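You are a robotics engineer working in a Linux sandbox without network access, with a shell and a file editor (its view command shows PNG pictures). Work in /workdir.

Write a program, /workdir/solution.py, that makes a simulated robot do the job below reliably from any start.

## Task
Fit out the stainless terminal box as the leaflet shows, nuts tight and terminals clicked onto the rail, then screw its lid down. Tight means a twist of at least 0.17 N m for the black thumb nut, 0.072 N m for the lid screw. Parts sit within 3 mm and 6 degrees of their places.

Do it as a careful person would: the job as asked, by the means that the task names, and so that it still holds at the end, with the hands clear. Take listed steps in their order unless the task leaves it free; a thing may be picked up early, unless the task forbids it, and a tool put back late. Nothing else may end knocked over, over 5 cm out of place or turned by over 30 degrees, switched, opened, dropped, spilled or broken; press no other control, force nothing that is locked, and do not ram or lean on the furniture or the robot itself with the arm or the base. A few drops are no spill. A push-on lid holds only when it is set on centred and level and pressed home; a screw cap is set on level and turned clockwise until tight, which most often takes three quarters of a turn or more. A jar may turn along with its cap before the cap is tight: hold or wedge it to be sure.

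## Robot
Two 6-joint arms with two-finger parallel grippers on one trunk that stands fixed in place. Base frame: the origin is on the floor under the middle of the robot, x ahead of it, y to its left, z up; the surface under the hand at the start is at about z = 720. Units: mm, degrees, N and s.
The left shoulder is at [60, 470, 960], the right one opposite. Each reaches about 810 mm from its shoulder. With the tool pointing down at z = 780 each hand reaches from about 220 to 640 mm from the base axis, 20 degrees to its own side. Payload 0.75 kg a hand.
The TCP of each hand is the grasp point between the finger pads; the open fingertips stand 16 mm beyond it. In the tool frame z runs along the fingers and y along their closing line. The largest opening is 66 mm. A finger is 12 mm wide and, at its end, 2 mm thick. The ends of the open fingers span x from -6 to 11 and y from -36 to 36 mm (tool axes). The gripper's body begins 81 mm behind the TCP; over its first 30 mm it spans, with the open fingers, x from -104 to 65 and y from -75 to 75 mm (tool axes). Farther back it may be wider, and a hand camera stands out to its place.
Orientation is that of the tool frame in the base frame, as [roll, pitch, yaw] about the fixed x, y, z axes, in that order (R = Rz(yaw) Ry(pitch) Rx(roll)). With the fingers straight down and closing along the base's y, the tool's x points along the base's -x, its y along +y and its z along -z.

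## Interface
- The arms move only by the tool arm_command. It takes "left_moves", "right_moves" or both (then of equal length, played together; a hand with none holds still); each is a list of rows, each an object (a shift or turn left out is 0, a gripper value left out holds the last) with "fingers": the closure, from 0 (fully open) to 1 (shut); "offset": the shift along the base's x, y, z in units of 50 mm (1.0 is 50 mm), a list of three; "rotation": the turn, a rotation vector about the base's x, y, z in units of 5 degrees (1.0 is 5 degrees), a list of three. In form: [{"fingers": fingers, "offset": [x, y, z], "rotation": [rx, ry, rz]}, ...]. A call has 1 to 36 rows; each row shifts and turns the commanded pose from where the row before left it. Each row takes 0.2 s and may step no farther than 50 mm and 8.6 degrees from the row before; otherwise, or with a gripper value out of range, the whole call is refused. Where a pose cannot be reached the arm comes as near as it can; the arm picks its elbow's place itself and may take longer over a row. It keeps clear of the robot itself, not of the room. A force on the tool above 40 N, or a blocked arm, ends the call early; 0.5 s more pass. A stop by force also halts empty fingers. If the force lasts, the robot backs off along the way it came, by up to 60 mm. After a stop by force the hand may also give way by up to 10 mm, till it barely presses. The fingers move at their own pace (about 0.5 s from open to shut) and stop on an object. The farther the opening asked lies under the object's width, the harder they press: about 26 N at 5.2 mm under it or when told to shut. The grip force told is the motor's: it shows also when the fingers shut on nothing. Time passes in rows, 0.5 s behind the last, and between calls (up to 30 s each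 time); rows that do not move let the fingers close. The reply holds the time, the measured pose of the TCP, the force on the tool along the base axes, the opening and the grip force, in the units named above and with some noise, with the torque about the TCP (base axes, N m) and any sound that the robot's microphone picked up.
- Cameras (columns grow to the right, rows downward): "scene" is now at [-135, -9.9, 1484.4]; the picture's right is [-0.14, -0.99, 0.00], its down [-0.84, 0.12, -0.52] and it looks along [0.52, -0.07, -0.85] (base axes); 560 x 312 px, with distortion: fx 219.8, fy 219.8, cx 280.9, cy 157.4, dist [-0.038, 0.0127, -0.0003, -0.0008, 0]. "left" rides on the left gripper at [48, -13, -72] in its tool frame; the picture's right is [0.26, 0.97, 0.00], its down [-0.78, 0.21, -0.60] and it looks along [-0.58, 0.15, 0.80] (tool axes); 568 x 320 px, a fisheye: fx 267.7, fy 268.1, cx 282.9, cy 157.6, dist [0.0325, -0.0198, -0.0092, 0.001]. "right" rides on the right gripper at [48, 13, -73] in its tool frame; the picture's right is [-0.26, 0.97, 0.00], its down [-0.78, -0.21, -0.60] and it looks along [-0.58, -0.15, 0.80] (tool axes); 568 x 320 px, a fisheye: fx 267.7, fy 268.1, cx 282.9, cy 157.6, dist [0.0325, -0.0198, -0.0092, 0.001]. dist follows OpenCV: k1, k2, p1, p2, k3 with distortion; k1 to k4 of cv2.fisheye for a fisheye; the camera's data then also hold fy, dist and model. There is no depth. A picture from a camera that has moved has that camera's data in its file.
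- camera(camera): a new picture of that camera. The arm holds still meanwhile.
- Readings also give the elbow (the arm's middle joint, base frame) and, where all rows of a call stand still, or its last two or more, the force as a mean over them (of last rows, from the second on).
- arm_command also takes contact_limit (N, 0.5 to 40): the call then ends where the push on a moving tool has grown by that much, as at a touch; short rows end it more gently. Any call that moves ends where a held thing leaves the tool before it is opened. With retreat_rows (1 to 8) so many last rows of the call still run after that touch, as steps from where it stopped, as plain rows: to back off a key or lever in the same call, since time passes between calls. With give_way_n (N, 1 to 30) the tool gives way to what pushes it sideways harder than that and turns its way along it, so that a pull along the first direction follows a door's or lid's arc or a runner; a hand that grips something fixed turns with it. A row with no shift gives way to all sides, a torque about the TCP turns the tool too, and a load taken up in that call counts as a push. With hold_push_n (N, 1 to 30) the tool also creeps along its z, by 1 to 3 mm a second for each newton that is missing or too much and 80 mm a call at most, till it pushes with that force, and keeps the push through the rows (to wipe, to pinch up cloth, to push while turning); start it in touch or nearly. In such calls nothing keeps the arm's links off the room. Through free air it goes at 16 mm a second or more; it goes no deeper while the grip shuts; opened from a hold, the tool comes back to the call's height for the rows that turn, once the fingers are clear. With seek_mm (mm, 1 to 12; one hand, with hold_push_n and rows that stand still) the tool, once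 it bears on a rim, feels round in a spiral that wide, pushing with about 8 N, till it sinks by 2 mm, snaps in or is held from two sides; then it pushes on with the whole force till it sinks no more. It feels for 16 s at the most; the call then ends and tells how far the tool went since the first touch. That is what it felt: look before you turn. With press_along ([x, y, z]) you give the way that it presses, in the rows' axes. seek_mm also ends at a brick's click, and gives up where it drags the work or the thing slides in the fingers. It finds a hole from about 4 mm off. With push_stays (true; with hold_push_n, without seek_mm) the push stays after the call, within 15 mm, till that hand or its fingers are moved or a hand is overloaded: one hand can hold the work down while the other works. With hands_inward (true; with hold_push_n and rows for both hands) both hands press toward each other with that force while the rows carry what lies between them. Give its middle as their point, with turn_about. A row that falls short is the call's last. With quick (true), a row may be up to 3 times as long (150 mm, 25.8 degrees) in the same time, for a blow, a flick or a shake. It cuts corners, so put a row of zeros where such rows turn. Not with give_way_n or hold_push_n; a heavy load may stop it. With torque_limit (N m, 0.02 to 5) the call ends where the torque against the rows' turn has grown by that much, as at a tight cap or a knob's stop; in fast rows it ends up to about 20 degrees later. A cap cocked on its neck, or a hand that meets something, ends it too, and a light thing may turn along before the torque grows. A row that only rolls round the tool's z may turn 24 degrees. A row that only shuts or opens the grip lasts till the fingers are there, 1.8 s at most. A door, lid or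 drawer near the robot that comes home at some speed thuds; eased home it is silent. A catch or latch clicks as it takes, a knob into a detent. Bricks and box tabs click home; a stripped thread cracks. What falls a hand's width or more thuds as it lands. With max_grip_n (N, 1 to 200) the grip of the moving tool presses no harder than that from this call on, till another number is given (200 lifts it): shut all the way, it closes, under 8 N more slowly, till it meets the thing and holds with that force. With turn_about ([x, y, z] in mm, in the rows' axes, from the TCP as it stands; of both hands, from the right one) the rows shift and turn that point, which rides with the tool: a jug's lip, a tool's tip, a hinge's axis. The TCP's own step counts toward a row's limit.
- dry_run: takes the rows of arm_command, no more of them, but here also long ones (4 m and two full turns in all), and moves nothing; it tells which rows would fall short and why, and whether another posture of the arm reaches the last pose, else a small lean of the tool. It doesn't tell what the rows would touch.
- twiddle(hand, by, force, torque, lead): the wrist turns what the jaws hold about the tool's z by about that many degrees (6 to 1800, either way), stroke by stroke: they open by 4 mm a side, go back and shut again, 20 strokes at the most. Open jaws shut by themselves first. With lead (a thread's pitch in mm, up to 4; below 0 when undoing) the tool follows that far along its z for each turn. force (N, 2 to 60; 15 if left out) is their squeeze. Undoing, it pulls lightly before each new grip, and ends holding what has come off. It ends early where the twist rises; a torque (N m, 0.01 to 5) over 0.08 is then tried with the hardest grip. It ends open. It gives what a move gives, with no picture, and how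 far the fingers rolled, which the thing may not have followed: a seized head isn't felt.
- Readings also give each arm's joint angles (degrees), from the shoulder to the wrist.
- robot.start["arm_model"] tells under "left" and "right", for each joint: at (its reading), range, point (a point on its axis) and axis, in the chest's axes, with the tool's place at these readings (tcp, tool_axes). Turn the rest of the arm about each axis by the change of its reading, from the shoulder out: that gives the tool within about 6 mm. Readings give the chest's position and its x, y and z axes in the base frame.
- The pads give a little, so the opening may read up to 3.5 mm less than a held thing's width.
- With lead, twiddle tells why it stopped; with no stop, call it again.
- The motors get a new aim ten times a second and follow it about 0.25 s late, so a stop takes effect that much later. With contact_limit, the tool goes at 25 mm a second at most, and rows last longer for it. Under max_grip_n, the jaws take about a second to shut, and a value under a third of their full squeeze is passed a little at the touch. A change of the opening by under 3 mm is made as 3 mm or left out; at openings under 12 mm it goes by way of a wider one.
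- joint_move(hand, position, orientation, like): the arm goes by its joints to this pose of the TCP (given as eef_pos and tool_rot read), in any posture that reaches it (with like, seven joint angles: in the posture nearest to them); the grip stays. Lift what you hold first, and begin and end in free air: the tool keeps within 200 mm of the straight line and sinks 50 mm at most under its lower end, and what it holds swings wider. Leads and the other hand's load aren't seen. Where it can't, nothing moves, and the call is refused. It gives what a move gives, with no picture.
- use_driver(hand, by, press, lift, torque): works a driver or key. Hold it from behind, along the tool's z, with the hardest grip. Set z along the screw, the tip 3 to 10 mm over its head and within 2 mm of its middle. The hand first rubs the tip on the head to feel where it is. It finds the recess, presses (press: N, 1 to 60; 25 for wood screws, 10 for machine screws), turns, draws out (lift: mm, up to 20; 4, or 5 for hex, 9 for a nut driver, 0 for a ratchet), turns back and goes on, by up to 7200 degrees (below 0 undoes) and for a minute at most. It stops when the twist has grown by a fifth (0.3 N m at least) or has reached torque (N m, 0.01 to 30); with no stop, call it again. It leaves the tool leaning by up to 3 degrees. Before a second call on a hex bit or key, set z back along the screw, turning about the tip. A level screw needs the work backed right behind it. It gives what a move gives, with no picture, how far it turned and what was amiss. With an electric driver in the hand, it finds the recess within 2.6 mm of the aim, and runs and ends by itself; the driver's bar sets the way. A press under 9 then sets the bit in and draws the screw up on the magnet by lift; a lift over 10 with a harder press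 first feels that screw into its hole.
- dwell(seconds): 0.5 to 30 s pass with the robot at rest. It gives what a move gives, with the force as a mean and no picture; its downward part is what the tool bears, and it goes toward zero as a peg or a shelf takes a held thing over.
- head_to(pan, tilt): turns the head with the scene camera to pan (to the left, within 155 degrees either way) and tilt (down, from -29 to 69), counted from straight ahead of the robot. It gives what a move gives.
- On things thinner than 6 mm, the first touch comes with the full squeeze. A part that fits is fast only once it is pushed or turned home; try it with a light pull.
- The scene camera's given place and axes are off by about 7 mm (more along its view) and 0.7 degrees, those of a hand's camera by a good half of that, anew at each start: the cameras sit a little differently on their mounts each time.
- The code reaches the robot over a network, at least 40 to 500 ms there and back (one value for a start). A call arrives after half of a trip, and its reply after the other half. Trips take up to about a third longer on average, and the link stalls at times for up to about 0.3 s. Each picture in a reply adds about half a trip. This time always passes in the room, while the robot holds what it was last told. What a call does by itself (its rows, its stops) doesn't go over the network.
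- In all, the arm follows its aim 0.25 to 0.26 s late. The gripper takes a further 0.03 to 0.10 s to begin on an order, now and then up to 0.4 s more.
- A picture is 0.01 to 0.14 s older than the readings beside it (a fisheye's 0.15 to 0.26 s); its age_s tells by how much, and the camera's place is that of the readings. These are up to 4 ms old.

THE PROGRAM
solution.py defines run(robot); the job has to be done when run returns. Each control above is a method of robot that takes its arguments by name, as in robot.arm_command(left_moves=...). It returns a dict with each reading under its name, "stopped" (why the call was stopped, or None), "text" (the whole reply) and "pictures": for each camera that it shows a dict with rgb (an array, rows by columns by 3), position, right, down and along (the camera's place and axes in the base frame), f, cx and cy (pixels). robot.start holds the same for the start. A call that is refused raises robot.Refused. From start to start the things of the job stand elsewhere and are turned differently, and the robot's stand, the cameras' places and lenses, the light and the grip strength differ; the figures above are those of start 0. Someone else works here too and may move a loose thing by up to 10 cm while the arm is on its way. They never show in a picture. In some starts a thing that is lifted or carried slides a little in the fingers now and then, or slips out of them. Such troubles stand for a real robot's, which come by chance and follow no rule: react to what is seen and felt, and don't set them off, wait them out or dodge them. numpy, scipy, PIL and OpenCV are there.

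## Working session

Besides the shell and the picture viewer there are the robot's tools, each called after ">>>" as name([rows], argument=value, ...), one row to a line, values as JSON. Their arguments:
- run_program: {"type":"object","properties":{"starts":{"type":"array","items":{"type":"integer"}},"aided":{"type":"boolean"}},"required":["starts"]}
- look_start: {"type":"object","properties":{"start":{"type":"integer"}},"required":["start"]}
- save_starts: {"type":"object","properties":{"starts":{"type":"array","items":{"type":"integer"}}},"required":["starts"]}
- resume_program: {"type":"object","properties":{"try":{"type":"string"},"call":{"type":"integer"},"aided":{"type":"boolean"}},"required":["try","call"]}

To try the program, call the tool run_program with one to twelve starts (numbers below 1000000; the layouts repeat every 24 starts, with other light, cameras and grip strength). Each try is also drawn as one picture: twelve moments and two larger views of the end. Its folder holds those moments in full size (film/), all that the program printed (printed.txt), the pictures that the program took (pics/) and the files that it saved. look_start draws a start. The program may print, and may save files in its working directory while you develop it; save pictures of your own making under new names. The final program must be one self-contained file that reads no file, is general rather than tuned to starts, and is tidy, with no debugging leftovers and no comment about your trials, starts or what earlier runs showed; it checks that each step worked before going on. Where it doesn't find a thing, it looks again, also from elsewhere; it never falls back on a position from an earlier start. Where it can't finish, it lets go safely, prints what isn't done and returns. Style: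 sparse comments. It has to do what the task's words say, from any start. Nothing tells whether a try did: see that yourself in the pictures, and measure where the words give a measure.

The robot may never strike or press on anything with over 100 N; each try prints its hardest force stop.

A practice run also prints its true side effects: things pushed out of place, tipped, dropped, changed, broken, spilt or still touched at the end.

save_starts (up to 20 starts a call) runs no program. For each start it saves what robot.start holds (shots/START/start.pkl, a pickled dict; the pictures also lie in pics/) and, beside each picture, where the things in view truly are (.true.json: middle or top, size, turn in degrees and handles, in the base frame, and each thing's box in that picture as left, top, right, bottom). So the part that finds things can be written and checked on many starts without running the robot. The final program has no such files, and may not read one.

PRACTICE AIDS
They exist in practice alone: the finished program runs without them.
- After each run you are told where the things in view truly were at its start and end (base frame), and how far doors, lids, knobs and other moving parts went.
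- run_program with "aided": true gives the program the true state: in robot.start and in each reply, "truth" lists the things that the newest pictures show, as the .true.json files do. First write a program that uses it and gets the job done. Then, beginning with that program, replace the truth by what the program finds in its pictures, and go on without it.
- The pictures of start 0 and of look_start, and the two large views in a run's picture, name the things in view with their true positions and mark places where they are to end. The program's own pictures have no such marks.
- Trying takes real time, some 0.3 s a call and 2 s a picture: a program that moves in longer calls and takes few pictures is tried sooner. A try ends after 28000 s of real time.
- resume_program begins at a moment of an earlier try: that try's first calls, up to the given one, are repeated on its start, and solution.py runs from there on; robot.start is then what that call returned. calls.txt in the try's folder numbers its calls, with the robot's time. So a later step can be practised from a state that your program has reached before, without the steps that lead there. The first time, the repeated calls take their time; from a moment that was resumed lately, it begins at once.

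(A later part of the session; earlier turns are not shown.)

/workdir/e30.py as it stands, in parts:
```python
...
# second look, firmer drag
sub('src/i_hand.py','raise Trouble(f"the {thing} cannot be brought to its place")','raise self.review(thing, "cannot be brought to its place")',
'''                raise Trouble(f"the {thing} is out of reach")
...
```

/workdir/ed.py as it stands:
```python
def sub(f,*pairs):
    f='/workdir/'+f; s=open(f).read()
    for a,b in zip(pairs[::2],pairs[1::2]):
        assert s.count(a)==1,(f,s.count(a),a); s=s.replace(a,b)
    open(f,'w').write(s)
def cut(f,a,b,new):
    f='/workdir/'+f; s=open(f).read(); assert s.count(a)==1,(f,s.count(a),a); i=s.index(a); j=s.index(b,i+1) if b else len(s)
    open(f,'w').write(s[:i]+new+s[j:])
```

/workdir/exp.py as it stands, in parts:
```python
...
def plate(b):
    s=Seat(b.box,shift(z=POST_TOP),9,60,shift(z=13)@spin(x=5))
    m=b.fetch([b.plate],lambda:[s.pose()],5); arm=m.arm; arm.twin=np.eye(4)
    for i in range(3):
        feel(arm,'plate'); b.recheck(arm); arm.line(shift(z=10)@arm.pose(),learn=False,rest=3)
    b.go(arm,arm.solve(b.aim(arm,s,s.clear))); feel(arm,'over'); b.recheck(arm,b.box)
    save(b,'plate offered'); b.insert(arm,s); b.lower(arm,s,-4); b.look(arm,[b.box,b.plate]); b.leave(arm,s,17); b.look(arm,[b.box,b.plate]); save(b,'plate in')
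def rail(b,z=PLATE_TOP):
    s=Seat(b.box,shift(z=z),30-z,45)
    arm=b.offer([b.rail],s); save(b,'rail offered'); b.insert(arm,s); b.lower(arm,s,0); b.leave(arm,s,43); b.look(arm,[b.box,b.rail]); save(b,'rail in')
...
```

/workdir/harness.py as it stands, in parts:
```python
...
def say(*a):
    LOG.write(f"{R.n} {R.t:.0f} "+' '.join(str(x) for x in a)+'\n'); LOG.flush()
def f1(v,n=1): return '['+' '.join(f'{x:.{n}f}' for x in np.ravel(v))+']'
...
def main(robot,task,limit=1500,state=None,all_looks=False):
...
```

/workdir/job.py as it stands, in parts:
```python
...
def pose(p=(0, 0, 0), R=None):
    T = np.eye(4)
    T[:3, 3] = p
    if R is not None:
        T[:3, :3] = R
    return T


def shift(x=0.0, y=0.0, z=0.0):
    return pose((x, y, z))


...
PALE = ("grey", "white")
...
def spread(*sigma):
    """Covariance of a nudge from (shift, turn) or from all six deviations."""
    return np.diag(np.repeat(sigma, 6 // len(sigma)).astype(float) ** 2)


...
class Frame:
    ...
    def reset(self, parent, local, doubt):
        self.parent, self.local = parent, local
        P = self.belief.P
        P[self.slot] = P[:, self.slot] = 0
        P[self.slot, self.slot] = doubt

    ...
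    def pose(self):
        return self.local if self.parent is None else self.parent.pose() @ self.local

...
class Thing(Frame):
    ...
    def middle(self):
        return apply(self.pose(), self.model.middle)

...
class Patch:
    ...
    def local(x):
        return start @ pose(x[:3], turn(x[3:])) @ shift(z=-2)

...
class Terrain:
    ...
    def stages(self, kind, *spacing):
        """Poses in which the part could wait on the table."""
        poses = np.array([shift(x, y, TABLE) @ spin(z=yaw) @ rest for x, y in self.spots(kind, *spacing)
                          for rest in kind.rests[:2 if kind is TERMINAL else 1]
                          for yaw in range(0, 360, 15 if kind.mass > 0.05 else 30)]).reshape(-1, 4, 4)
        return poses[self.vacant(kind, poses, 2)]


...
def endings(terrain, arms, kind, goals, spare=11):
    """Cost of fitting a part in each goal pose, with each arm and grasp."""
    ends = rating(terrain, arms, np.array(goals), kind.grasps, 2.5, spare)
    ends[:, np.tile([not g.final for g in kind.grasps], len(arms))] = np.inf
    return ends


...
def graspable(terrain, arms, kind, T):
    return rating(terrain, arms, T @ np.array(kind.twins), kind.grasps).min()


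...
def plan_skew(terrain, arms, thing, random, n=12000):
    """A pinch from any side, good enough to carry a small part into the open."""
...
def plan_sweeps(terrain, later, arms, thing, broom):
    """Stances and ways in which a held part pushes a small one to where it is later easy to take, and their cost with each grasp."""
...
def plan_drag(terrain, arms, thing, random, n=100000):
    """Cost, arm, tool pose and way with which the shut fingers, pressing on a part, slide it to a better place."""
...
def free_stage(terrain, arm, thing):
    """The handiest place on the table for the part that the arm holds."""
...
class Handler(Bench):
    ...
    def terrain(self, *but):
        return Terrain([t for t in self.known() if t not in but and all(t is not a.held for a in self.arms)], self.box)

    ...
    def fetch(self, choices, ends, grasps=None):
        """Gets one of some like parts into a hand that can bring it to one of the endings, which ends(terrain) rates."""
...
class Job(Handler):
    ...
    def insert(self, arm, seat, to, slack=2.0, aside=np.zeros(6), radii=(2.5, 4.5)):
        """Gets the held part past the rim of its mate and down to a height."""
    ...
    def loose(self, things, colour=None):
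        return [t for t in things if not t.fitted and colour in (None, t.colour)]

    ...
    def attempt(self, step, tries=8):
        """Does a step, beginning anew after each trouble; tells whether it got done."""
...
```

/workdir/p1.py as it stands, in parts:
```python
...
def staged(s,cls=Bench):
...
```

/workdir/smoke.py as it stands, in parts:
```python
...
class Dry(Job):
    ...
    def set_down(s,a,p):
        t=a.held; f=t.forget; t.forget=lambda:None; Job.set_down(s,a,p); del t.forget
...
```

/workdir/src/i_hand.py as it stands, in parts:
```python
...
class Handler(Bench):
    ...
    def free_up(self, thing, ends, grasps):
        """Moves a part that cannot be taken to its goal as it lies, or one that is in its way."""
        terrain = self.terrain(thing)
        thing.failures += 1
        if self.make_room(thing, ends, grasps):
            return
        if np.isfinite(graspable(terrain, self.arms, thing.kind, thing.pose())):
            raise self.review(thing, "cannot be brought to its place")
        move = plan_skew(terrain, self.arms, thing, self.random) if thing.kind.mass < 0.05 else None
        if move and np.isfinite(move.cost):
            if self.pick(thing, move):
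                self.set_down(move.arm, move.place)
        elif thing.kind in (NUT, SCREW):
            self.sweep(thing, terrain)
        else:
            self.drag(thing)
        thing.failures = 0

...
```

```bash
cd /workdir && cat > exp9.py <<'E'
from harness import *
import harness
def task(b,n):
    L=n%24; b.attempt(b.survey)
    def grab(ch):
        def f():
            m=b.fetch(ch(),lambda ter: endings(ter,b.arms,ch()[0].kind,ter.stages(ch()[0].kind,3))); say('GOT',m.arm.held); m.arm.held.fitted=True; b.set_down(m.arm,free_stage(b.terrain(),m.arm,m.arm.held))
        return f
    say('PALE',[(t.colour,f1(t.middle(),0),f1(t.shades,2)) for t in b.terminals if t.colour in PALE])
    if L==0:
        for _ in range(2): b.attempt(grab(lambda:b.loose(b.entries)),3)
    if L==10: b.attempt(grab(lambda:b.loose(b.terminals,'white')),3)
    if L==19: b.attempt(grab(lambda:[min(b.loose(b.terminals,'blue'),key=lambda t:np.linalg.norm(t.middle()[:2]-(595,-98)))]),3)
    b.attempt(b.fit_plate); b.attempt(b.fit_rail)
    for i in range(9): b.attempt(partial(b.fit_terminal,i))
E
cat > solution.py <<'E'
import sys; sys.path.insert(0,'/workdir')
import harness, exp9
def run(robot): harness.main(robot, exp9.task, limit=900)
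E
sed -n 1,200p smoke.py | head -50 | cut -c1-200; (timeout 200 python smoke.py 22 > /tmp/sm22.txt 2>&1 & timeout 200 python smoke.py 5 > /tmp/sm5.txt 2>&1; wait); tail -5 /tmp/sm22.txt /tmp/sm5.txt | cut -c1-600
```

```text
# runs the whole flow on an ideal arm, without pictures
from p1 import *
import collections
W=[None]; S=pickle.load(open('screws.pkl','rb')); VERB=os.environ.get('V')
def send(a,aims,openings,**k):
    aims=np.array(aims)
    if not np.isfinite(aims).all(): raise Trouble('out of reach')
    a.rows(aims,openings); a.opening=openings[-1]; a.aim=aims[-1]; q=a.aim-a.sag(a.aim); q=a.aim-a.sag(q); d=q-a.q
    a.joints.set(a.q+np.sign(d)*np.maximum(np.abs(d)-a.lag[:,1],0)*(np.abs(d)>0)); a.width=max(a.opening,W[0] or 0) if a.opening==0 else a.opening
    if a.held is not None and a.held.kind is TERMINAL and B.pressing: a.sounds+='snap'
    if 'torque_limit' in k: raise Trouble('torque')
job.resemblance=lambda *a:1; Arm.send=send; Arm.anchor=lambda a:setattr(a,'anchored',True); Arm.learn=lambda *a:None
class Dry(Job):
    pressing=False
    def glance(s,*a): pass
    def gauge(s,a): pass
    def snap(s,a): return None
    def discover(s,*a): pass
    class view:
        silhouette=staticmethod(lambda *a:np.ones(1))
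    def look(s,arm,first=(),*a,**k): return collections.defaultdict(lambda:True,{t:True for t in s.things})
    def pick(s,t,m): W[0]=m.grasp.width; VERB and print('   pick',t,t.middle().round(),m.arm.side,round(m.cost),m.grasp.square,m.final); return Job.pick(s,t,m)
    def screw_down(s,f,l,g,*a): W[0]=g[0].width; Job.screw_down(s,f,l,g,1,*a[1:])
    def press(s,*a): s.pressing=True; Job.press(s,*a); s.pressing=False
    def survey(s): pass
    def drag(s,t):
        Job.drag(s,t); print('  dragged',t); s.locate([t])
    def locate(s,c,n=1):
        for t in c:
            if t.parent is None and t.last_seen is not None: t.reset(s.world,shift(*(t.last_seen-apply(s.was,t.model.middle))[:2])@s.was,spread(0,0)); t.last_seen=None
        if not any(t.parent for t in c): raise Trouble('none '+str(c[0]))
    def sweep(s,t,l):
        was=t.pose(); p=t.middle(); Job.sweep(s,t,l); s.was=was; VERB and print('   time',time.time()-t0); print('  swept',t,p.round(),t.last_seen); s.locate([t])
    def free_up(s,t,*a): s.was=t.pose(); Job.free_up(s,t,*a)
    def check(s,*a): pass
    def set_down(s,a,p):
        t=a.held; f=t.forget; t.forget=lambda:None; Job.set_down(s,a,p); del t.forget
for s in map(int,sys.argv[1:]):
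    B=staged(s,Dry); B.robot.Refused=KeyError; t0=time.time(); x,y=BOXES[s]
    real=[T for T in (SCREW.nearest_rest(B.box.pose()@T) for T in S.get(s,[])) if min(u.model.depth(apply(inv(u.pose()),T[None,:3,3]))[0] for u in B.known())>7]
    for t,T in zip(B.screws,real): t.reset(B.world,T,spread(0,0))
    for t,(dx,dy,a) in zip(B.screws[len(real):4],((120,-240,10),(125,-290,100),(40,-230,200),(40,-300,300),(130,-200,50))): t.reset(B.world,shift(x+dx,y+dy,TABLE)@spin(z=a)@SCREW.rests[0],spread(0,0))
    for a in B.arms: a.joints.set(a.home.copy()); a.aim=a.q+a.sag(a.q)
    if os.environ.get('FREE'): B.free_screws(); print(s,time.time()-t0); continue
    B.work(); print(s,time.time()-t0,flush=True)
tail: option used in invalid context -- 5
```

```bash
cd /workdir && for f in /tmp/sm22.txt /tmp/sm5.txt; do tail -n 8 $f | cut -c1-500; done
```

```text
  dragged mounting plate
the thumb nut cannot be swept out
the thumb nut cannot be swept out
The box is fitted out and closed.
22 112.47427701950073
The box is fitted out and closed.
5 91.75886416435242
```

```bash
cd /workdir && cat > a5.py <<'E'
from p1 import *
b=staged(22,Job); b.plate.reset(b.box,shift(z=9),spread(0,0)); b.rail.reset(b.box,shift(z=12),spread(0,0))
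t=max(b.nuts,key=lambda t:t.middle()[0]); p0=t.local.copy()
for dx in (-3,-1.5,0,1.5,3):
    t.local=shift(x=dx)@p0; ter=b.terrain(t)
    print(dx,graspable(ter,b.arms,NUT,t.pose()),[round(plan_skew(ter,b.arms,t,b.random).cost,1) for _ in range(4)],len(plan_sweeps(ter,ter,b.arms,t,TERMINAL)),plan_drag(ter,b.arms,t,b.random)[::3],flush=True)
E
timeout 250 python a5.py
```

```text
-3 inf [np.float64(17.1), inf, inf, np.float64(13.1)] 0 (np.float64(76.53929879927293), array([  28.47, -106.25,    0.  ]))
-1.5 inf [np.float64(16.1), inf, np.float64(9.1), inf] 0 (np.float64(75.6989099549352), array([  28.47, -106.25,    0.  ]))
0 inf [np.float64(13.8), inf, np.float64(13.1), inf] 0 (np.float64(74.58839996554181), array([  28.47, -106.25,    0.  ]))
1.5 inf [np.float64(13.2), np.float64(10.7), inf, np.float64(13.9)] 0 (np.float64(74.69469700203256), array([  28.47, -106.25,    0.  ]))
3 inf [np.float64(12.3), inf, np.float64(14.3), np.float64(9.9)] 0 (np.float64(74.318320660203), array([  28.47, -106.25,    0.  ]))
```

```bash
cd /workdir && python - <<'E'
from ed import *
sub('src/i_hand.py','''        move = plan_skew(terrain, self.arms, thing, self.random) if thing.kind.mass < 0.05 else None
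        if move and np.isfinite(move.cost):''','''        move = min((plan_skew(terrain, self.arms, thing, self.random) for _ in range(3 * (thing.kind.mass < 0.05))), key=lambda m: m.cost, default=None)
        if move and np.isfinite(move.cost):''')
E
sh build.sh; python -c "import job"
```

```text
(no output)
```

>>> run_program(starts=[94,86,72,88,87,80,77,82,91], aided=true)

```text
start 94: the program ran to its end; ended at 669 s after 305 calls; force stops 1, the hardest at 40 N; side effects: term blue is still touched; picture: runs/022_start94/film.png
truly, at the start (base frame, mm): mounting plate middle [249.0, 375.0, 730.0], turned 102.0 degrees; terminal rail middle [246.0, 121.0, 737.0], turned -129.0 degrees; cable entry middle [557.0, -213.0, 737.0], turned 152.0 degrees; cable entry middle [204.0, -431.0, 737.0], turned -92.0 degrees; stainless lid middle [460.0, 337.0, 738.0], turned 64.0 degrees; black thumb nut middle [295.0, -24.0, 734.0], turned 73.0 degrees; green terminal middle [311.0, -218.0, 726.0], turned -5.0 degrees; grey terminal middle [276.0, -384.0, 726.0], turned -17.0 degrees; grey terminal middle [571.0, -374.0, 726.0], turned -72.0 degrees; grey terminal middle [218.0, -496.0, 726.0], turned -48.0 degrees; blue terminal middle [302.0, -306.0, 726.0], turned -56.0 degrees; blue terminal middle [379.0, -270.0, 726.0], turned 179.0 degrees; fuse terminal middle [224.0, -311.0, 726.0], turned -49.0 degrees; green terminal middle [488.0, -458.0, 726.0], turned -89.0 degrees; end stop middle [204.0, -45.0, 726.0], turned -82.0 degrees; lid screw middle [541.0, -316.0, 723.0], turned 4.0 degrees
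truly, at the end (base frame, mm): mounting plate middle [415.0, 0.0, 739.0], turned -90.0 degrees; terminal rail middle [415.0, 0.0, 749.0], turned -90.0 degrees; cable entry middle [557.0, -213.0, 737.0], turned 152.0 degrees; stainless lid middle [460.0, 337.0, 738.0], turned 64.0 degrees; black thumb nut middle [519.0, -30.0, 734.0], turned 179.0 degrees; black thumb nut middle [295.0, -24.0, 734.0], turned 73.0 degrees; green terminal middle [415.0, 52.0, 759.0], turned -90.0 degrees; grey terminal middle [415.0, 14.0, 759.0], turned -90.0 degrees; grey terminal middle [415.0, 39.0, 759.0], turned -91.0 degrees; grey terminal middle [415.0, 26.0, 759.0], turned -91.0 degrees; blue terminal middle [302.0, -306.0, 726.0], turned -56.0 degrees; blue terminal middle [289.0, -197.0, 768.0], turned -31.0 degrees; fuse terminal middle [224.0, -311.0, 726.0], turned -49.0 degrees; green terminal middle [488.0, -458.0, 726.0], turned -89.0 degrees; end stop middle [204.0, -45.0, 726.0], turned -82.0 degrees; lid screw middle [546.0, -74.0, 723.0], turned 34.0 degrees
stopped in row 18 (left hand): the force on the tool passed its limit at 40 N (the readings are from after the stop); the commanded pose is now the measured one
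ENDED: SystemExit('time limit')
calls 305 pics 61 robot 669s real 903s cpu 117s

start 86: the program ran to its end; ended at 681 s after 315 calls; force stops 8, the hardest at 48 N; side effects: none; picture: runs/022_start86/film.png
truly, at the start (base frame, mm): mounting plate middle [269.0, 423.0, 730.0], turned 97.0 degrees; terminal rail middle [285.0, 45.0, 737.0], turned -90.0 degrees; cable entry middle [327.0, -187.0, 737.0], turned 102.0 degrees; cable entry middle [286.0, -113.0, 737.0], turned 94.0 degrees; stainless lid middle [502.0, 427.0, 738.0], turned -6.0 degrees; black thumb nut middle [338.0, -9.0, 734.0], turned -177.0 degrees; black thumb nut middle [241.0, -172.0, 734.0], turned -112.0 degrees; green terminal middle [608.0, -194.0, 726.0], turned -118.0 degrees; grey terminal middle [598.0, -353.0, 726.0], turned -33.0 degrees; grey terminal middle [334.0, -265.0, 726.0], turned 0.0 degrees; grey terminal middle [275.0, -378.0, 726.0], turned -95.0 degrees; blue terminal middle [441.0, 166.0, 726.0], turned -159.0 degrees; blue terminal middle [607.0, -281.0, 726.0], turned 8.0 degrees; fuse terminal middle [237.0, -23.0, 726.0], turned 5.0 degrees; green terminal middle [368.0, -547.0, 726.0], turned 83.0 degrees; end stop middle [438.0, -196.0, 726.0], turned 91.0 degrees
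truly, at the end (base frame, mm): mounting plate middle [287.0, 422.0, 730.0], turned 98.0 degrees; terminal rail middle [464.0, 0.0, 746.0], turned -90.0 degrees; cable entry middle [327.0, -187.0, 737.0], turned 102.0 degrees; cable entry middle [286.0, -113.0, 737.0], turned 94.0 degrees; stainless lid middle [502.0, 427.0, 738.0], turned -6.0 degrees; black thumb nut middle [338.0, -9.0, 734.0], turned -177.0 degrees; black thumb nut middle [241.0, -172.0, 734.0], turned -112.0 degrees; green terminal middle [608.0, -194.0, 726.0], turned -118.0 degrees; grey terminal middle [598.0, -353.0, 726.0], turned -33.0 degrees; grey terminal middle [464.0, 26.0, 756.0], turned -91.0 degrees; grey terminal middle [464.0, 39.0, 756.0], turned 90.0 degrees; blue terminal middle [441.0, 166.0, 726.0], turned -159.0 degrees; blue terminal middle [607.0, -281.0, 726.0], turned 8.0 degrees; fuse terminal middle [237.0, -23.0, 726.0], turned 5.0 degrees; green terminal middle [464.0, 52.0, 756.0], turned 90.0 degrees; end stop middle [438.0, -196.0, 726.0], turned 91.0 degrees
stopped in row 7 (left hand): the force on the tool passed its limit at 42 N (the readings are from after the stop); the commanded pose is now the measured one
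stopped in row 14 (left hand): the force on the tool passed its limit at 47 N (the readings are from after the stop); the commanded pose is now the measured one
stopped in row 14 (left hand): the force on the tool passed its limit at 44 N (the readings are from after the stop); the commanded pose is now the measured one
stopped in row 7 (left hand): the force on the tool passed its limit at 40 N (the readings are from after the stop); the commanded pose is now the measured one
stopped in row 8 (left hand): the force on the tool passed its limit at 40 N (the readings are from after the stop); the commanded pose is now the measured one
stopped in row 8 (left hand): the force on the tool passed its limit at 40 N (the readings are from after the stop); the commanded pose is now the measured one
stopped in row 10 (left hand): the force on the tool passed its limit at 48 N (the readings are from after the stop); the commanded pose is now the measured one
stopped in row 8 (left hand): the force on the tool passed its limit at 48 N (the readings are from after the stop); the commanded pose is now the measured one
ENDED: SystemExit('time limit')
calls 315 pics 59 robot 681s real 901s cpu 113s

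start 72: the program ran to its end; ended at 683 s after 291 calls; force stops 0; side effects: term grey is still touched; term grey does not stay where it was left; picture: runs/022_start72/film.png
truly, at the start (base frame, mm): mounting plate middle [332.0, 290.0, 730.0], turned -96.0 degrees; terminal rail middle [292.0, -21.0, 737.0], turned -120.0 degrees; cable entry middle [613.0, 12.0, 737.0], turned 84.0 degrees; cable entry middle [597.0, -160.0, 737.0], turned -101.0 degrees; stainless lid middle [546.0, 254.0, 738.0], turned -92.0 degrees; black thumb nut middle [231.0, -281.0, 734.0], turned 161.0 degrees; black thumb nut middle [469.0, -269.0, 734.0], turned -42.0 degrees; green terminal middle [439.0, -349.0, 726.0], turned 27.0 degrees; grey terminal middle [281.0, -165.0, 726.0], turned 86.0 degrees; grey terminal middle [299.0, -256.0, 726.0], turned -145.0 degrees; grey terminal middle [212.0, -548.0, 726.0], turned -169.0 degrees; blue terminal middle [380.0, -258.0, 726.0], turned 166.0 degrees; blue terminal middle [325.0, -349.0, 726.0], turned -151.0 degrees; fuse terminal middle [488.0, -517.0, 726.0], turned -72.0 degrees; green terminal middle [343.0, -435.0, 726.0], turned 135.0 degrees; end stop middle [283.0, -523.0, 726.0], turned 142.0 degrees
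truly, at the end (base frame, mm): mounting plate middle [465.0, -50.0, 739.0], turned -90.0 degrees; terminal rail middle [465.0, -50.0, 749.0], turned -90.0 degrees; cable entry middle [391.0, 137.0, 737.0], turned -90.0 degrees; cable entry middle [260.0, -399.0, 737.0], turned -30.0 degrees; stainless lid middle [546.0, 261.0, 738.0], turned -92.0 degrees; black thumb nut middle [231.0, -281.0, 734.0], turned 161.0 degrees; black thumb nut middle [469.0, -269.0, 734.0], turned -42.0 degrees; green terminal middle [465.0, 2.0, 759.0], turned -90.0 degrees; grey terminal middle [465.0, -10.0, 759.0], turned 90.0 degrees; grey terminal middle [463.0, -24.0, 801.0], turned 90.0 degrees; grey terminal middle [212.0, -548.0, 726.0], turned -169.0 degrees; blue terminal middle [380.0, -258.0, 726.0], turned 166.0 degrees; blue terminal middle [325.0, -349.0, 726.0], turned -151.0 degrees; fuse terminal middle [488.0, -517.0, 726.0], turned -72.0 degrees; green terminal middle [343.0, -435.0, 726.0], turned 135.0 degrees; end stop middle [283.0, -523.0, 726.0], turned 142.0 degrees
ENDED: SystemExit('time limit')
calls 291 pics 66 robot 682s real 901s cpu 114s

start 88: the program ran to its end; ended at 607 s after 288 calls; force stops 0; side effects: none; picture: runs/022_start88/film.png
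truly, at the start (base frame, mm): mounting plate middle [323.0, 436.0, 730.0], turned -64.0 degrees; terminal rail middle [192.0, 139.0, 737.0], turned -89.0 degrees; cable entry middle [563.0, 133.0, 737.0], turned -37.0 degrees; cable entry middle [298.0, -100.0, 737.0], turned -102.0 degrees; stainless lid middle [569.0, 421.0, 738.0], turned 3.0 degrees; black thumb nut middle [413.0, 273.0, 734.0], turned -109.0 degrees; black thumb nut middle [470.0, -390.0, 734.0], turned 114.0 degrees; green terminal middle [210.0, -218.0, 726.0], turned -57.0 degrees; grey terminal middle [366.0, -175.0, 726.0], turned 124.0 degrees; grey terminal middle [403.0, -85.0, 726.0], turned 14.0 degrees; grey terminal middle [334.0, -341.0, 726.0], turned 177.0 degrees; blue terminal middle [261.0, 137.0, 726.0], turned 86.0 degrees; blue terminal middle [672.0, -231.0, 726.0], turned 105.0 degrees; fuse terminal middle [340.0, -440.0, 726.0], turned -56.0 degrees; green terminal middle [453.0, -188.0, 726.0], turned 169.0 degrees; end stop middle [283.0, -164.0, 726.0], turned 96.0 degrees
truly, at the end (base frame, mm): mounting plate middle [416.0, 99.0, 739.0], turned -90.0 degrees; terminal rail middle [416.0, 101.0, 749.0], turned -90.0 degrees; cable entry middle [563.0, 133.0, 737.0], turned -37.0 degrees; cable entry middle [298.0, -100.0, 737.0], turned -102.0 degrees; stainless lid middle [569.0, 421.0, 738.0], turned 3.0 degrees; black thumb nut middle [413.0, 273.0, 734.0], turned -109.0 degrees; black thumb nut middle [470.0, -390.0, 734.0], turned 114.0 degrees; grey terminal middle [351.0, -115.0, 726.0], turned 107.0 degrees; grey terminal middle [416.0, 140.0, 759.0], turned -91.0 degrees; grey terminal middle [416.0, 127.0, 759.0], turned -89.0 degrees; blue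 terminal middle [261.0, 137.0, 726.0], turned 86.0 degrees; blue terminal middle [672.0, -231.0, 726.0], turned 105.0 degrees; fuse terminal middle [340.0, -440.0, 726.0], turned -56.0 degrees; green terminal middle [416.0, 153.0, 759.0], turned 90.0 degrees; end stop middle [283.0, -164.0, 726.0], turned 96.0 degrees; lid screw middle [511.0, -345.0, 723.0], turned -35.0 degrees
ENDED: SystemExit('time limit')
calls 288 pics 61 robot 606s real 903s cpu 131s

start 87: the program ran to its end; ended at 598 s after 225 calls; force stops 0; side effects: mount plate is still touched; picture: runs/022_start87/film.png
truly, at the start (base frame, mm): mounting plate middle [376.0, 267.0, 730.0], turned -87.0 degrees; terminal rail middle [308.0, -20.0, 737.0], turned -100.0 degrees; cable entry middle [389.0, -153.0, 737.0], turned -136.0 degrees; cable entry middle [650.0, -237.0, 737.0], turned 44.0 degrees; stainless lid middle [674.0, 280.0, 738.0], turned -27.0 degrees; black thumb nut middle [400.0, 61.0, 734.0], turned 68.0 degrees; black thumb nut middle [492.0, -249.0, 734.0], turned 176.0 degrees; green terminal middle [390.0, -423.0, 726.0], turned -88.0 degrees; grey terminal middle [306.0, -268.0, 726.0], turned -75.0 degrees; grey terminal middle [416.0, -527.0, 726.0], turned 45.0 degrees; grey terminal middle [348.0, -341.0, 726.0], turned 66.0 degrees; blue terminal middle [323.0, -588.0, 726.0], turned 161.0 degrees; blue terminal middle [561.0, -261.0, 726.0], turned 110.0 degrees; fuse terminal middle [517.0, -338.0, 726.0], turned -178.0 degrees; green terminal middle [310.0, -165.0, 726.0], turned 82.0 degrees; end stop middle [706.0, -466.0, 726.0], turned -73.0 degrees
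truly, at the end (base frame, mm): mounting plate middle [513.0, -85.0, 762.0], turned -90.0 degrees; terminal rail middle [348.0, 50.0, 737.0], turned -103.0 degrees; cable entry middle [389.0, -153.0, 737.0], turned -136.0 degrees; cable entry middle [650.0, -237.0, 737.0], turned 44.0 degrees; stainless lid middle [674.0, 280.0, 738.0], turned -27.0 degrees; black thumb nut middle [400.0, 61.0, 734.0], turned 68.0 degrees; black thumb nut middle [492.0, -249.0, 734.0], turned 176.0 degrees; green terminal middle [390.0, -423.0, 726.0], turned -88.0 degrees; grey terminal middle [306.0, -268.0, 726.0], turned -75.0 degrees; grey terminal middle [416.0, -527.0, 726.0], turned 45.0 degrees; grey terminal middle [348.0, -341.0, 726.0], turned 66.0 degrees; blue terminal middle [323.0, -588.0, 726.0], turned 161.0 degrees; blue terminal middle [561.0, -261.0, 726.0], turned 110.0 degrees; fuse terminal middle [517.0, -338.0, 726.0], turned -178.0 degrees; green terminal middle [310.0, -165.0, 726.0], turned 82.0 degrees; lid screw middle [402.0, -237.0, 723.0], turned 136.0 degrees
the mounting plate does not go in
ENDED: SystemExit('time limit')
calls 225 pics 56 robot 598s real 901s cpu 202s

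start 80: the program ran to its end; ended at 670 s after 284 calls; force stops 0; side effects: none; picture: runs/022_start80/film.png
truly, at the start (base frame, mm): mounting plate middle [321.0, 251.0, 730.0], turned 117.0 degrees; terminal rail middle [293.0, 32.0, 737.0], turned 52.0 degrees; cable entry middle [253.0, -437.0, 737.0], turned -98.0 degrees; stainless lid middle [532.0, 227.0, 738.0], turned -103.0 degrees; black thumb nut middle [291.0, -135.0, 734.0], turned -82.0 degrees; black thumb nut middle [282.0, -198.0, 734.0], turned -88.0 degrees; green terminal middle [371.0, -353.0, 726.0], turned 152.0 degrees; grey terminal middle [336.0, -573.0, 726.0], turned 148.0 degrees; grey terminal middle [473.0, -332.0, 726.0], turned -25.0 degrees; grey terminal middle [321.0, -459.0, 726.0], turned -50.0 degrees; blue terminal middle [479.0, -243.0, 726.0], turned -17.0 degrees; blue terminal middle [255.0, -549.0, 726.0], turned 132.0 degrees; fuse terminal middle [275.0, -306.0, 726.0], turned 51.0 degrees; green terminal middle [475.0, -507.0, 726.0], turned 149.0 degrees; end stop middle [362.0, -208.0, 726.0], turned -102.0 degrees; lid screw middle [284.0, -379.0, 723.0], turned -165.0 degrees
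truly, at the end (base frame, mm): mounting plate middle [464.0, -49.0, 739.0], turned -90.0 degrees; terminal rail middle [465.0, -49.0, 749.0], turned -90.0 degrees; cable entry middle [583.0, -91.0, 737.0], turned -104.0 degrees; cable entry middle [253.0, -437.0, 737.0], turned -98.0 degrees; stainless lid middle [532.0, 227.0, 738.0], turned -103.0 degrees; black thumb nut middle [291.0, -135.0, 734.0], turned -82.0 degrees; black thumb nut middle [282.0, -198.0, 734.0], turned -88.0 degrees; green terminal middle [465.0, 3.0, 759.0], turned 90.0 degrees; grey terminal middle [249.0, -50.0, 736.0], turned -1.0 degrees; grey terminal middle [465.0, -23.0, 759.0], turned -90.0 degrees; grey terminal middle [465.0, -10.0, 759.0], turned -90.0 degrees; blue terminal middle [479.0, -243.0, 726.0], turned -17.0 degrees; blue terminal middle [255.0, -549.0, 726.0], turned 132.0 degrees; fuse terminal middle [275.0, -306.0, 726.0], turned 51.0 degrees; green terminal middle [475.0, -507.0, 726.0], turned 149.0 degrees; end stop middle [362.0, -208.0, 726.0], turned -102.0 degrees
ENDED: SystemExit('time limit')
calls 284 pics 57 robot 670s real 900s cpu 104s

start 77: the program ran to its end; ended at 659 s after 307 calls; force stops 0; side effects: none; picture: runs/022_start77/film.png
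truly, at the start (base frame, mm): mounting plate middle [368.0, 368.0, 730.0], turned -100.0 degrees; terminal rail middle [340.0, 148.0, 737.0], turned -61.0 degrees; cable entry middle [293.0, -16.0, 737.0], turned 122.0 degrees; cable entry middle [406.0, -151.0, 737.0], turned -178.0 degrees; stainless lid middle [582.0, 433.0, 738.0], turned 76.0 degrees; black thumb nut middle [449.0, 217.0, 734.0], turned -16.0 degrees; black thumb nut middle [404.0, -92.0, 734.0], turned -95.0 degrees; green terminal middle [392.0, -34.0, 726.0], turned -16.0 degrees; grey terminal middle [433.0, -206.0, 726.0], turned -86.0 degrees; grey terminal middle [660.0, -214.0, 726.0], turned 127.0 degrees; grey terminal middle [442.0, -466.0, 726.0], turned 102.0 degrees; blue terminal middle [555.0, -435.0, 726.0], turned -127.0 degrees; blue terminal middle [329.0, -130.0, 726.0], turned -133.0 degrees; fuse terminal middle [313.0, -258.0, 726.0], turned 62.0 degrees; green terminal middle [419.0, -284.0, 726.0], turned 83.0 degrees; end stop middle [518.0, -261.0, 726.0], turned -24.0 degrees
truly, at the end (base frame, mm): mounting plate middle [514.0, 51.0, 739.0], turned -90.0 degrees; terminal rail middle [514.0, 51.0, 749.0], turned -90.0 degrees; cable entry middle [293.0, -16.0, 737.0], turned 122.0 degrees; cable entry middle [406.0, -151.0, 737.0], turned -178.0 degrees; stainless lid middle [582.0, 433.0, 738.0], turned 76.0 degrees; black thumb nut middle [449.0, 217.0, 734.0], turned -16.0 degrees; black thumb nut middle [404.0, -92.0, 734.0], turned -95.0 degrees; green terminal middle [514.0, 103.0, 759.0], turned 90.0 degrees; grey terminal middle [514.0, 90.0, 759.0], turned 90.0 degrees; grey terminal middle [304.0, 96.0, 726.0], turned -180.0 degrees; grey terminal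 middle [514.0, 77.0, 759.0], turned 90.0 degrees; blue terminal middle [329.0, -130.0, 726.0], turned -133.0 degrees; fuse terminal middle [313.0, -258.0, 726.0], turned 62.0 degrees; green terminal middle [419.0, -284.0, 726.0], turned 83.0 degrees; lid screw middle [461.0, -158.0, 723.0], turned 172.0 degrees; stainless case middle [515.0, 50.0, 757.0], turned -90.0 degrees
ENDED: SystemExit('time limit')
calls 307 pics 63 robot 658s real 902s cpu 107s

start 82: the program ran to its end; ended at 710 s after 271 calls; force stops 1, the hardest at 40 N; side effects: term grey is still touched; term grey does not stay where it was left; picture: runs/022_start82/film.png
truly, at the start (base frame, mm): mounting plate middle [365.0, 317.0, 730.0], turned -61.0 degrees; terminal rail middle [314.0, 101.0, 737.0], turned -113.0 degrees; cable entry middle [239.0, -308.0, 737.0], turned -66.0 degrees; cable entry middle [621.0, -209.0, 737.0], turned -49.0 degrees; stainless lid middle [620.0, 422.0, 738.0], turned -163.0 degrees; black thumb nut middle [243.0, -186.0, 734.0], turned 4.0 degrees; black thumb nut middle [331.0, -33.0, 734.0], turned -80.0 degrees; green terminal middle [336.0, -401.0, 726.0], turned -119.0 degrees; grey terminal middle [456.0, -457.0, 726.0], turned 128.0 degrees; grey terminal middle [543.0, -341.0, 726.0], turned 89.0 degrees; grey terminal middle [303.0, -294.0, 726.0], turned -103.0 degrees; blue terminal middle [379.0, -263.0, 726.0], turned 112.0 degrees; blue terminal middle [365.0, -121.0, 726.0], turned 174.0 degrees; fuse terminal middle [301.0, -220.0, 726.0], turned 50.0 degrees; green terminal middle [372.0, -336.0, 726.0], turned 103.0 degrees; end stop middle [596.0, -25.0, 726.0], turned 146.0 degrees
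truly, at the end (base frame, mm): mounting plate middle [465.0, 51.0, 739.0], turned -90.0 degrees; terminal rail middle [464.0, 50.0, 749.0], turned -90.0 degrees; cable entry middle [239.0, -308.0, 737.0], turned -66.0 degrees; cable entry middle [621.0, -209.0, 737.0], turned -49.0 degrees; stainless lid middle [620.0, 422.0, 738.0], turned -163.0 degrees; black thumb nut middle [243.0, -186.0, 734.0], turned 4.0 degrees; black thumb nut middle [331.0, -33.0, 734.0], turned -80.0 degrees; green terminal middle [464.0, 102.0, 759.0], turned 90.0 degrees; grey terminal middle [379.0, 267.0, 736.0], turned 59.0 degrees; grey terminal middle [465.0, 88.0, 802.0], turned -90.0 degrees; grey terminal middle [303.0, -294.0, 726.0], turned -103.0 degrees; blue terminal middle [379.0, -263.0, 726.0], turned 112.0 degrees; blue terminal middle [365.0, -121.0, 726.0], turned 174.0 degrees; fuse terminal middle [301.0, -220.0, 726.0], turned 50.0 degrees; green terminal middle [372.0, -336.0, 726.0], turned 103.0 degrees; end stop middle [300.0, -138.0, 726.0], turned -122.0 degrees
stopped in row 3 (left hand): the force on the tool passed its limit at 40 N (the readings are from after the stop); the commanded pose is now the measured one
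ENDED: SystemExit('time limit')
calls 271 pics 59 robot 710s real 906s cpu 120s

start 91: the program ran to its end; ended at 670 s after 317 calls; force stops 0; side effects: none; picture: runs/022_start91/film.png
truly, at the start (base frame, mm): mounting plate middle [303.0, 251.0, 730.0], turned -91.0 degrees; terminal rail middle [293.0, -1.0, 737.0], turned -102.0 degrees; cable entry middle [328.0, -266.0, 737.0], turned 52.0 degrees; cable entry middle [252.0, -434.0, 737.0], turned -133.0 degrees; stainless lid middle [518.0, 349.0, 738.0], turned -108.0 degrees; black thumb nut middle [333.0, -179.0, 734.0], turned 3.0 degrees; black thumb nut middle [399.0, -257.0, 734.0], turned 40.0 degrees; green terminal middle [490.0, -292.0, 726.0], turned 67.0 degrees; grey terminal middle [392.0, -454.0, 726.0], turned -32.0 degrees; grey terminal middle [427.0, -164.0, 726.0], turned -59.0 degrees; grey terminal middle [330.0, -353.0, 726.0], turned -178.0 degrees; blue terminal middle [596.0, -99.0, 726.0], turned 156.0 degrees; blue terminal middle [592.0, -417.0, 726.0], turned 31.0 degrees; fuse terminal middle [254.0, -278.0, 726.0], turned 93.0 degrees; green terminal middle [588.0, -286.0, 726.0], turned -161.0 degrees; end stop middle [315.0, -534.0, 726.0], turned -141.0 degrees
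truly, at the end (base frame, mm): mounting plate middle [465.0, 1.0, 739.0], turned -90.0 degrees; terminal rail middle [464.0, 1.0, 749.0], turned -90.0 degrees; cable entry middle [328.0, -266.0, 737.0], turned 52.0 degrees; cable entry middle [252.0, -434.0, 737.0], turned -133.0 degrees; stainless lid middle [518.0, 349.0, 738.0], turned -108.0 degrees; black thumb nut middle [333.0, -179.0, 734.0], turned 3.0 degrees; black thumb nut middle [399.0, -257.0, 734.0], turned 40.0 degrees; green terminal middle [464.0, 53.0, 759.0], turned -90.0 degrees; grey terminal middle [392.0, -454.0, 726.0], turned -32.0 degrees; grey terminal middle [464.0, 28.0, 759.0], turned 89.0 degrees; grey terminal middle [464.0, 40.0, 759.0], turned -91.0 degrees; blue terminal middle [259.0, -200.0, 726.0], turned -1.0 degrees; blue terminal middle [592.0, -417.0, 726.0], turned 31.0 degrees; fuse terminal middle [254.0, -278.0, 726.0], turned 93.0 degrees; green terminal middle [588.0, -286.0, 726.0], turned -161.0 degrees; end stop middle [315.0, -534.0, 726.0], turned -141.0 degrees
ENDED: SystemExit('time limit')
calls 317 pics 66 robot 670s real 903s cpu 129s
```

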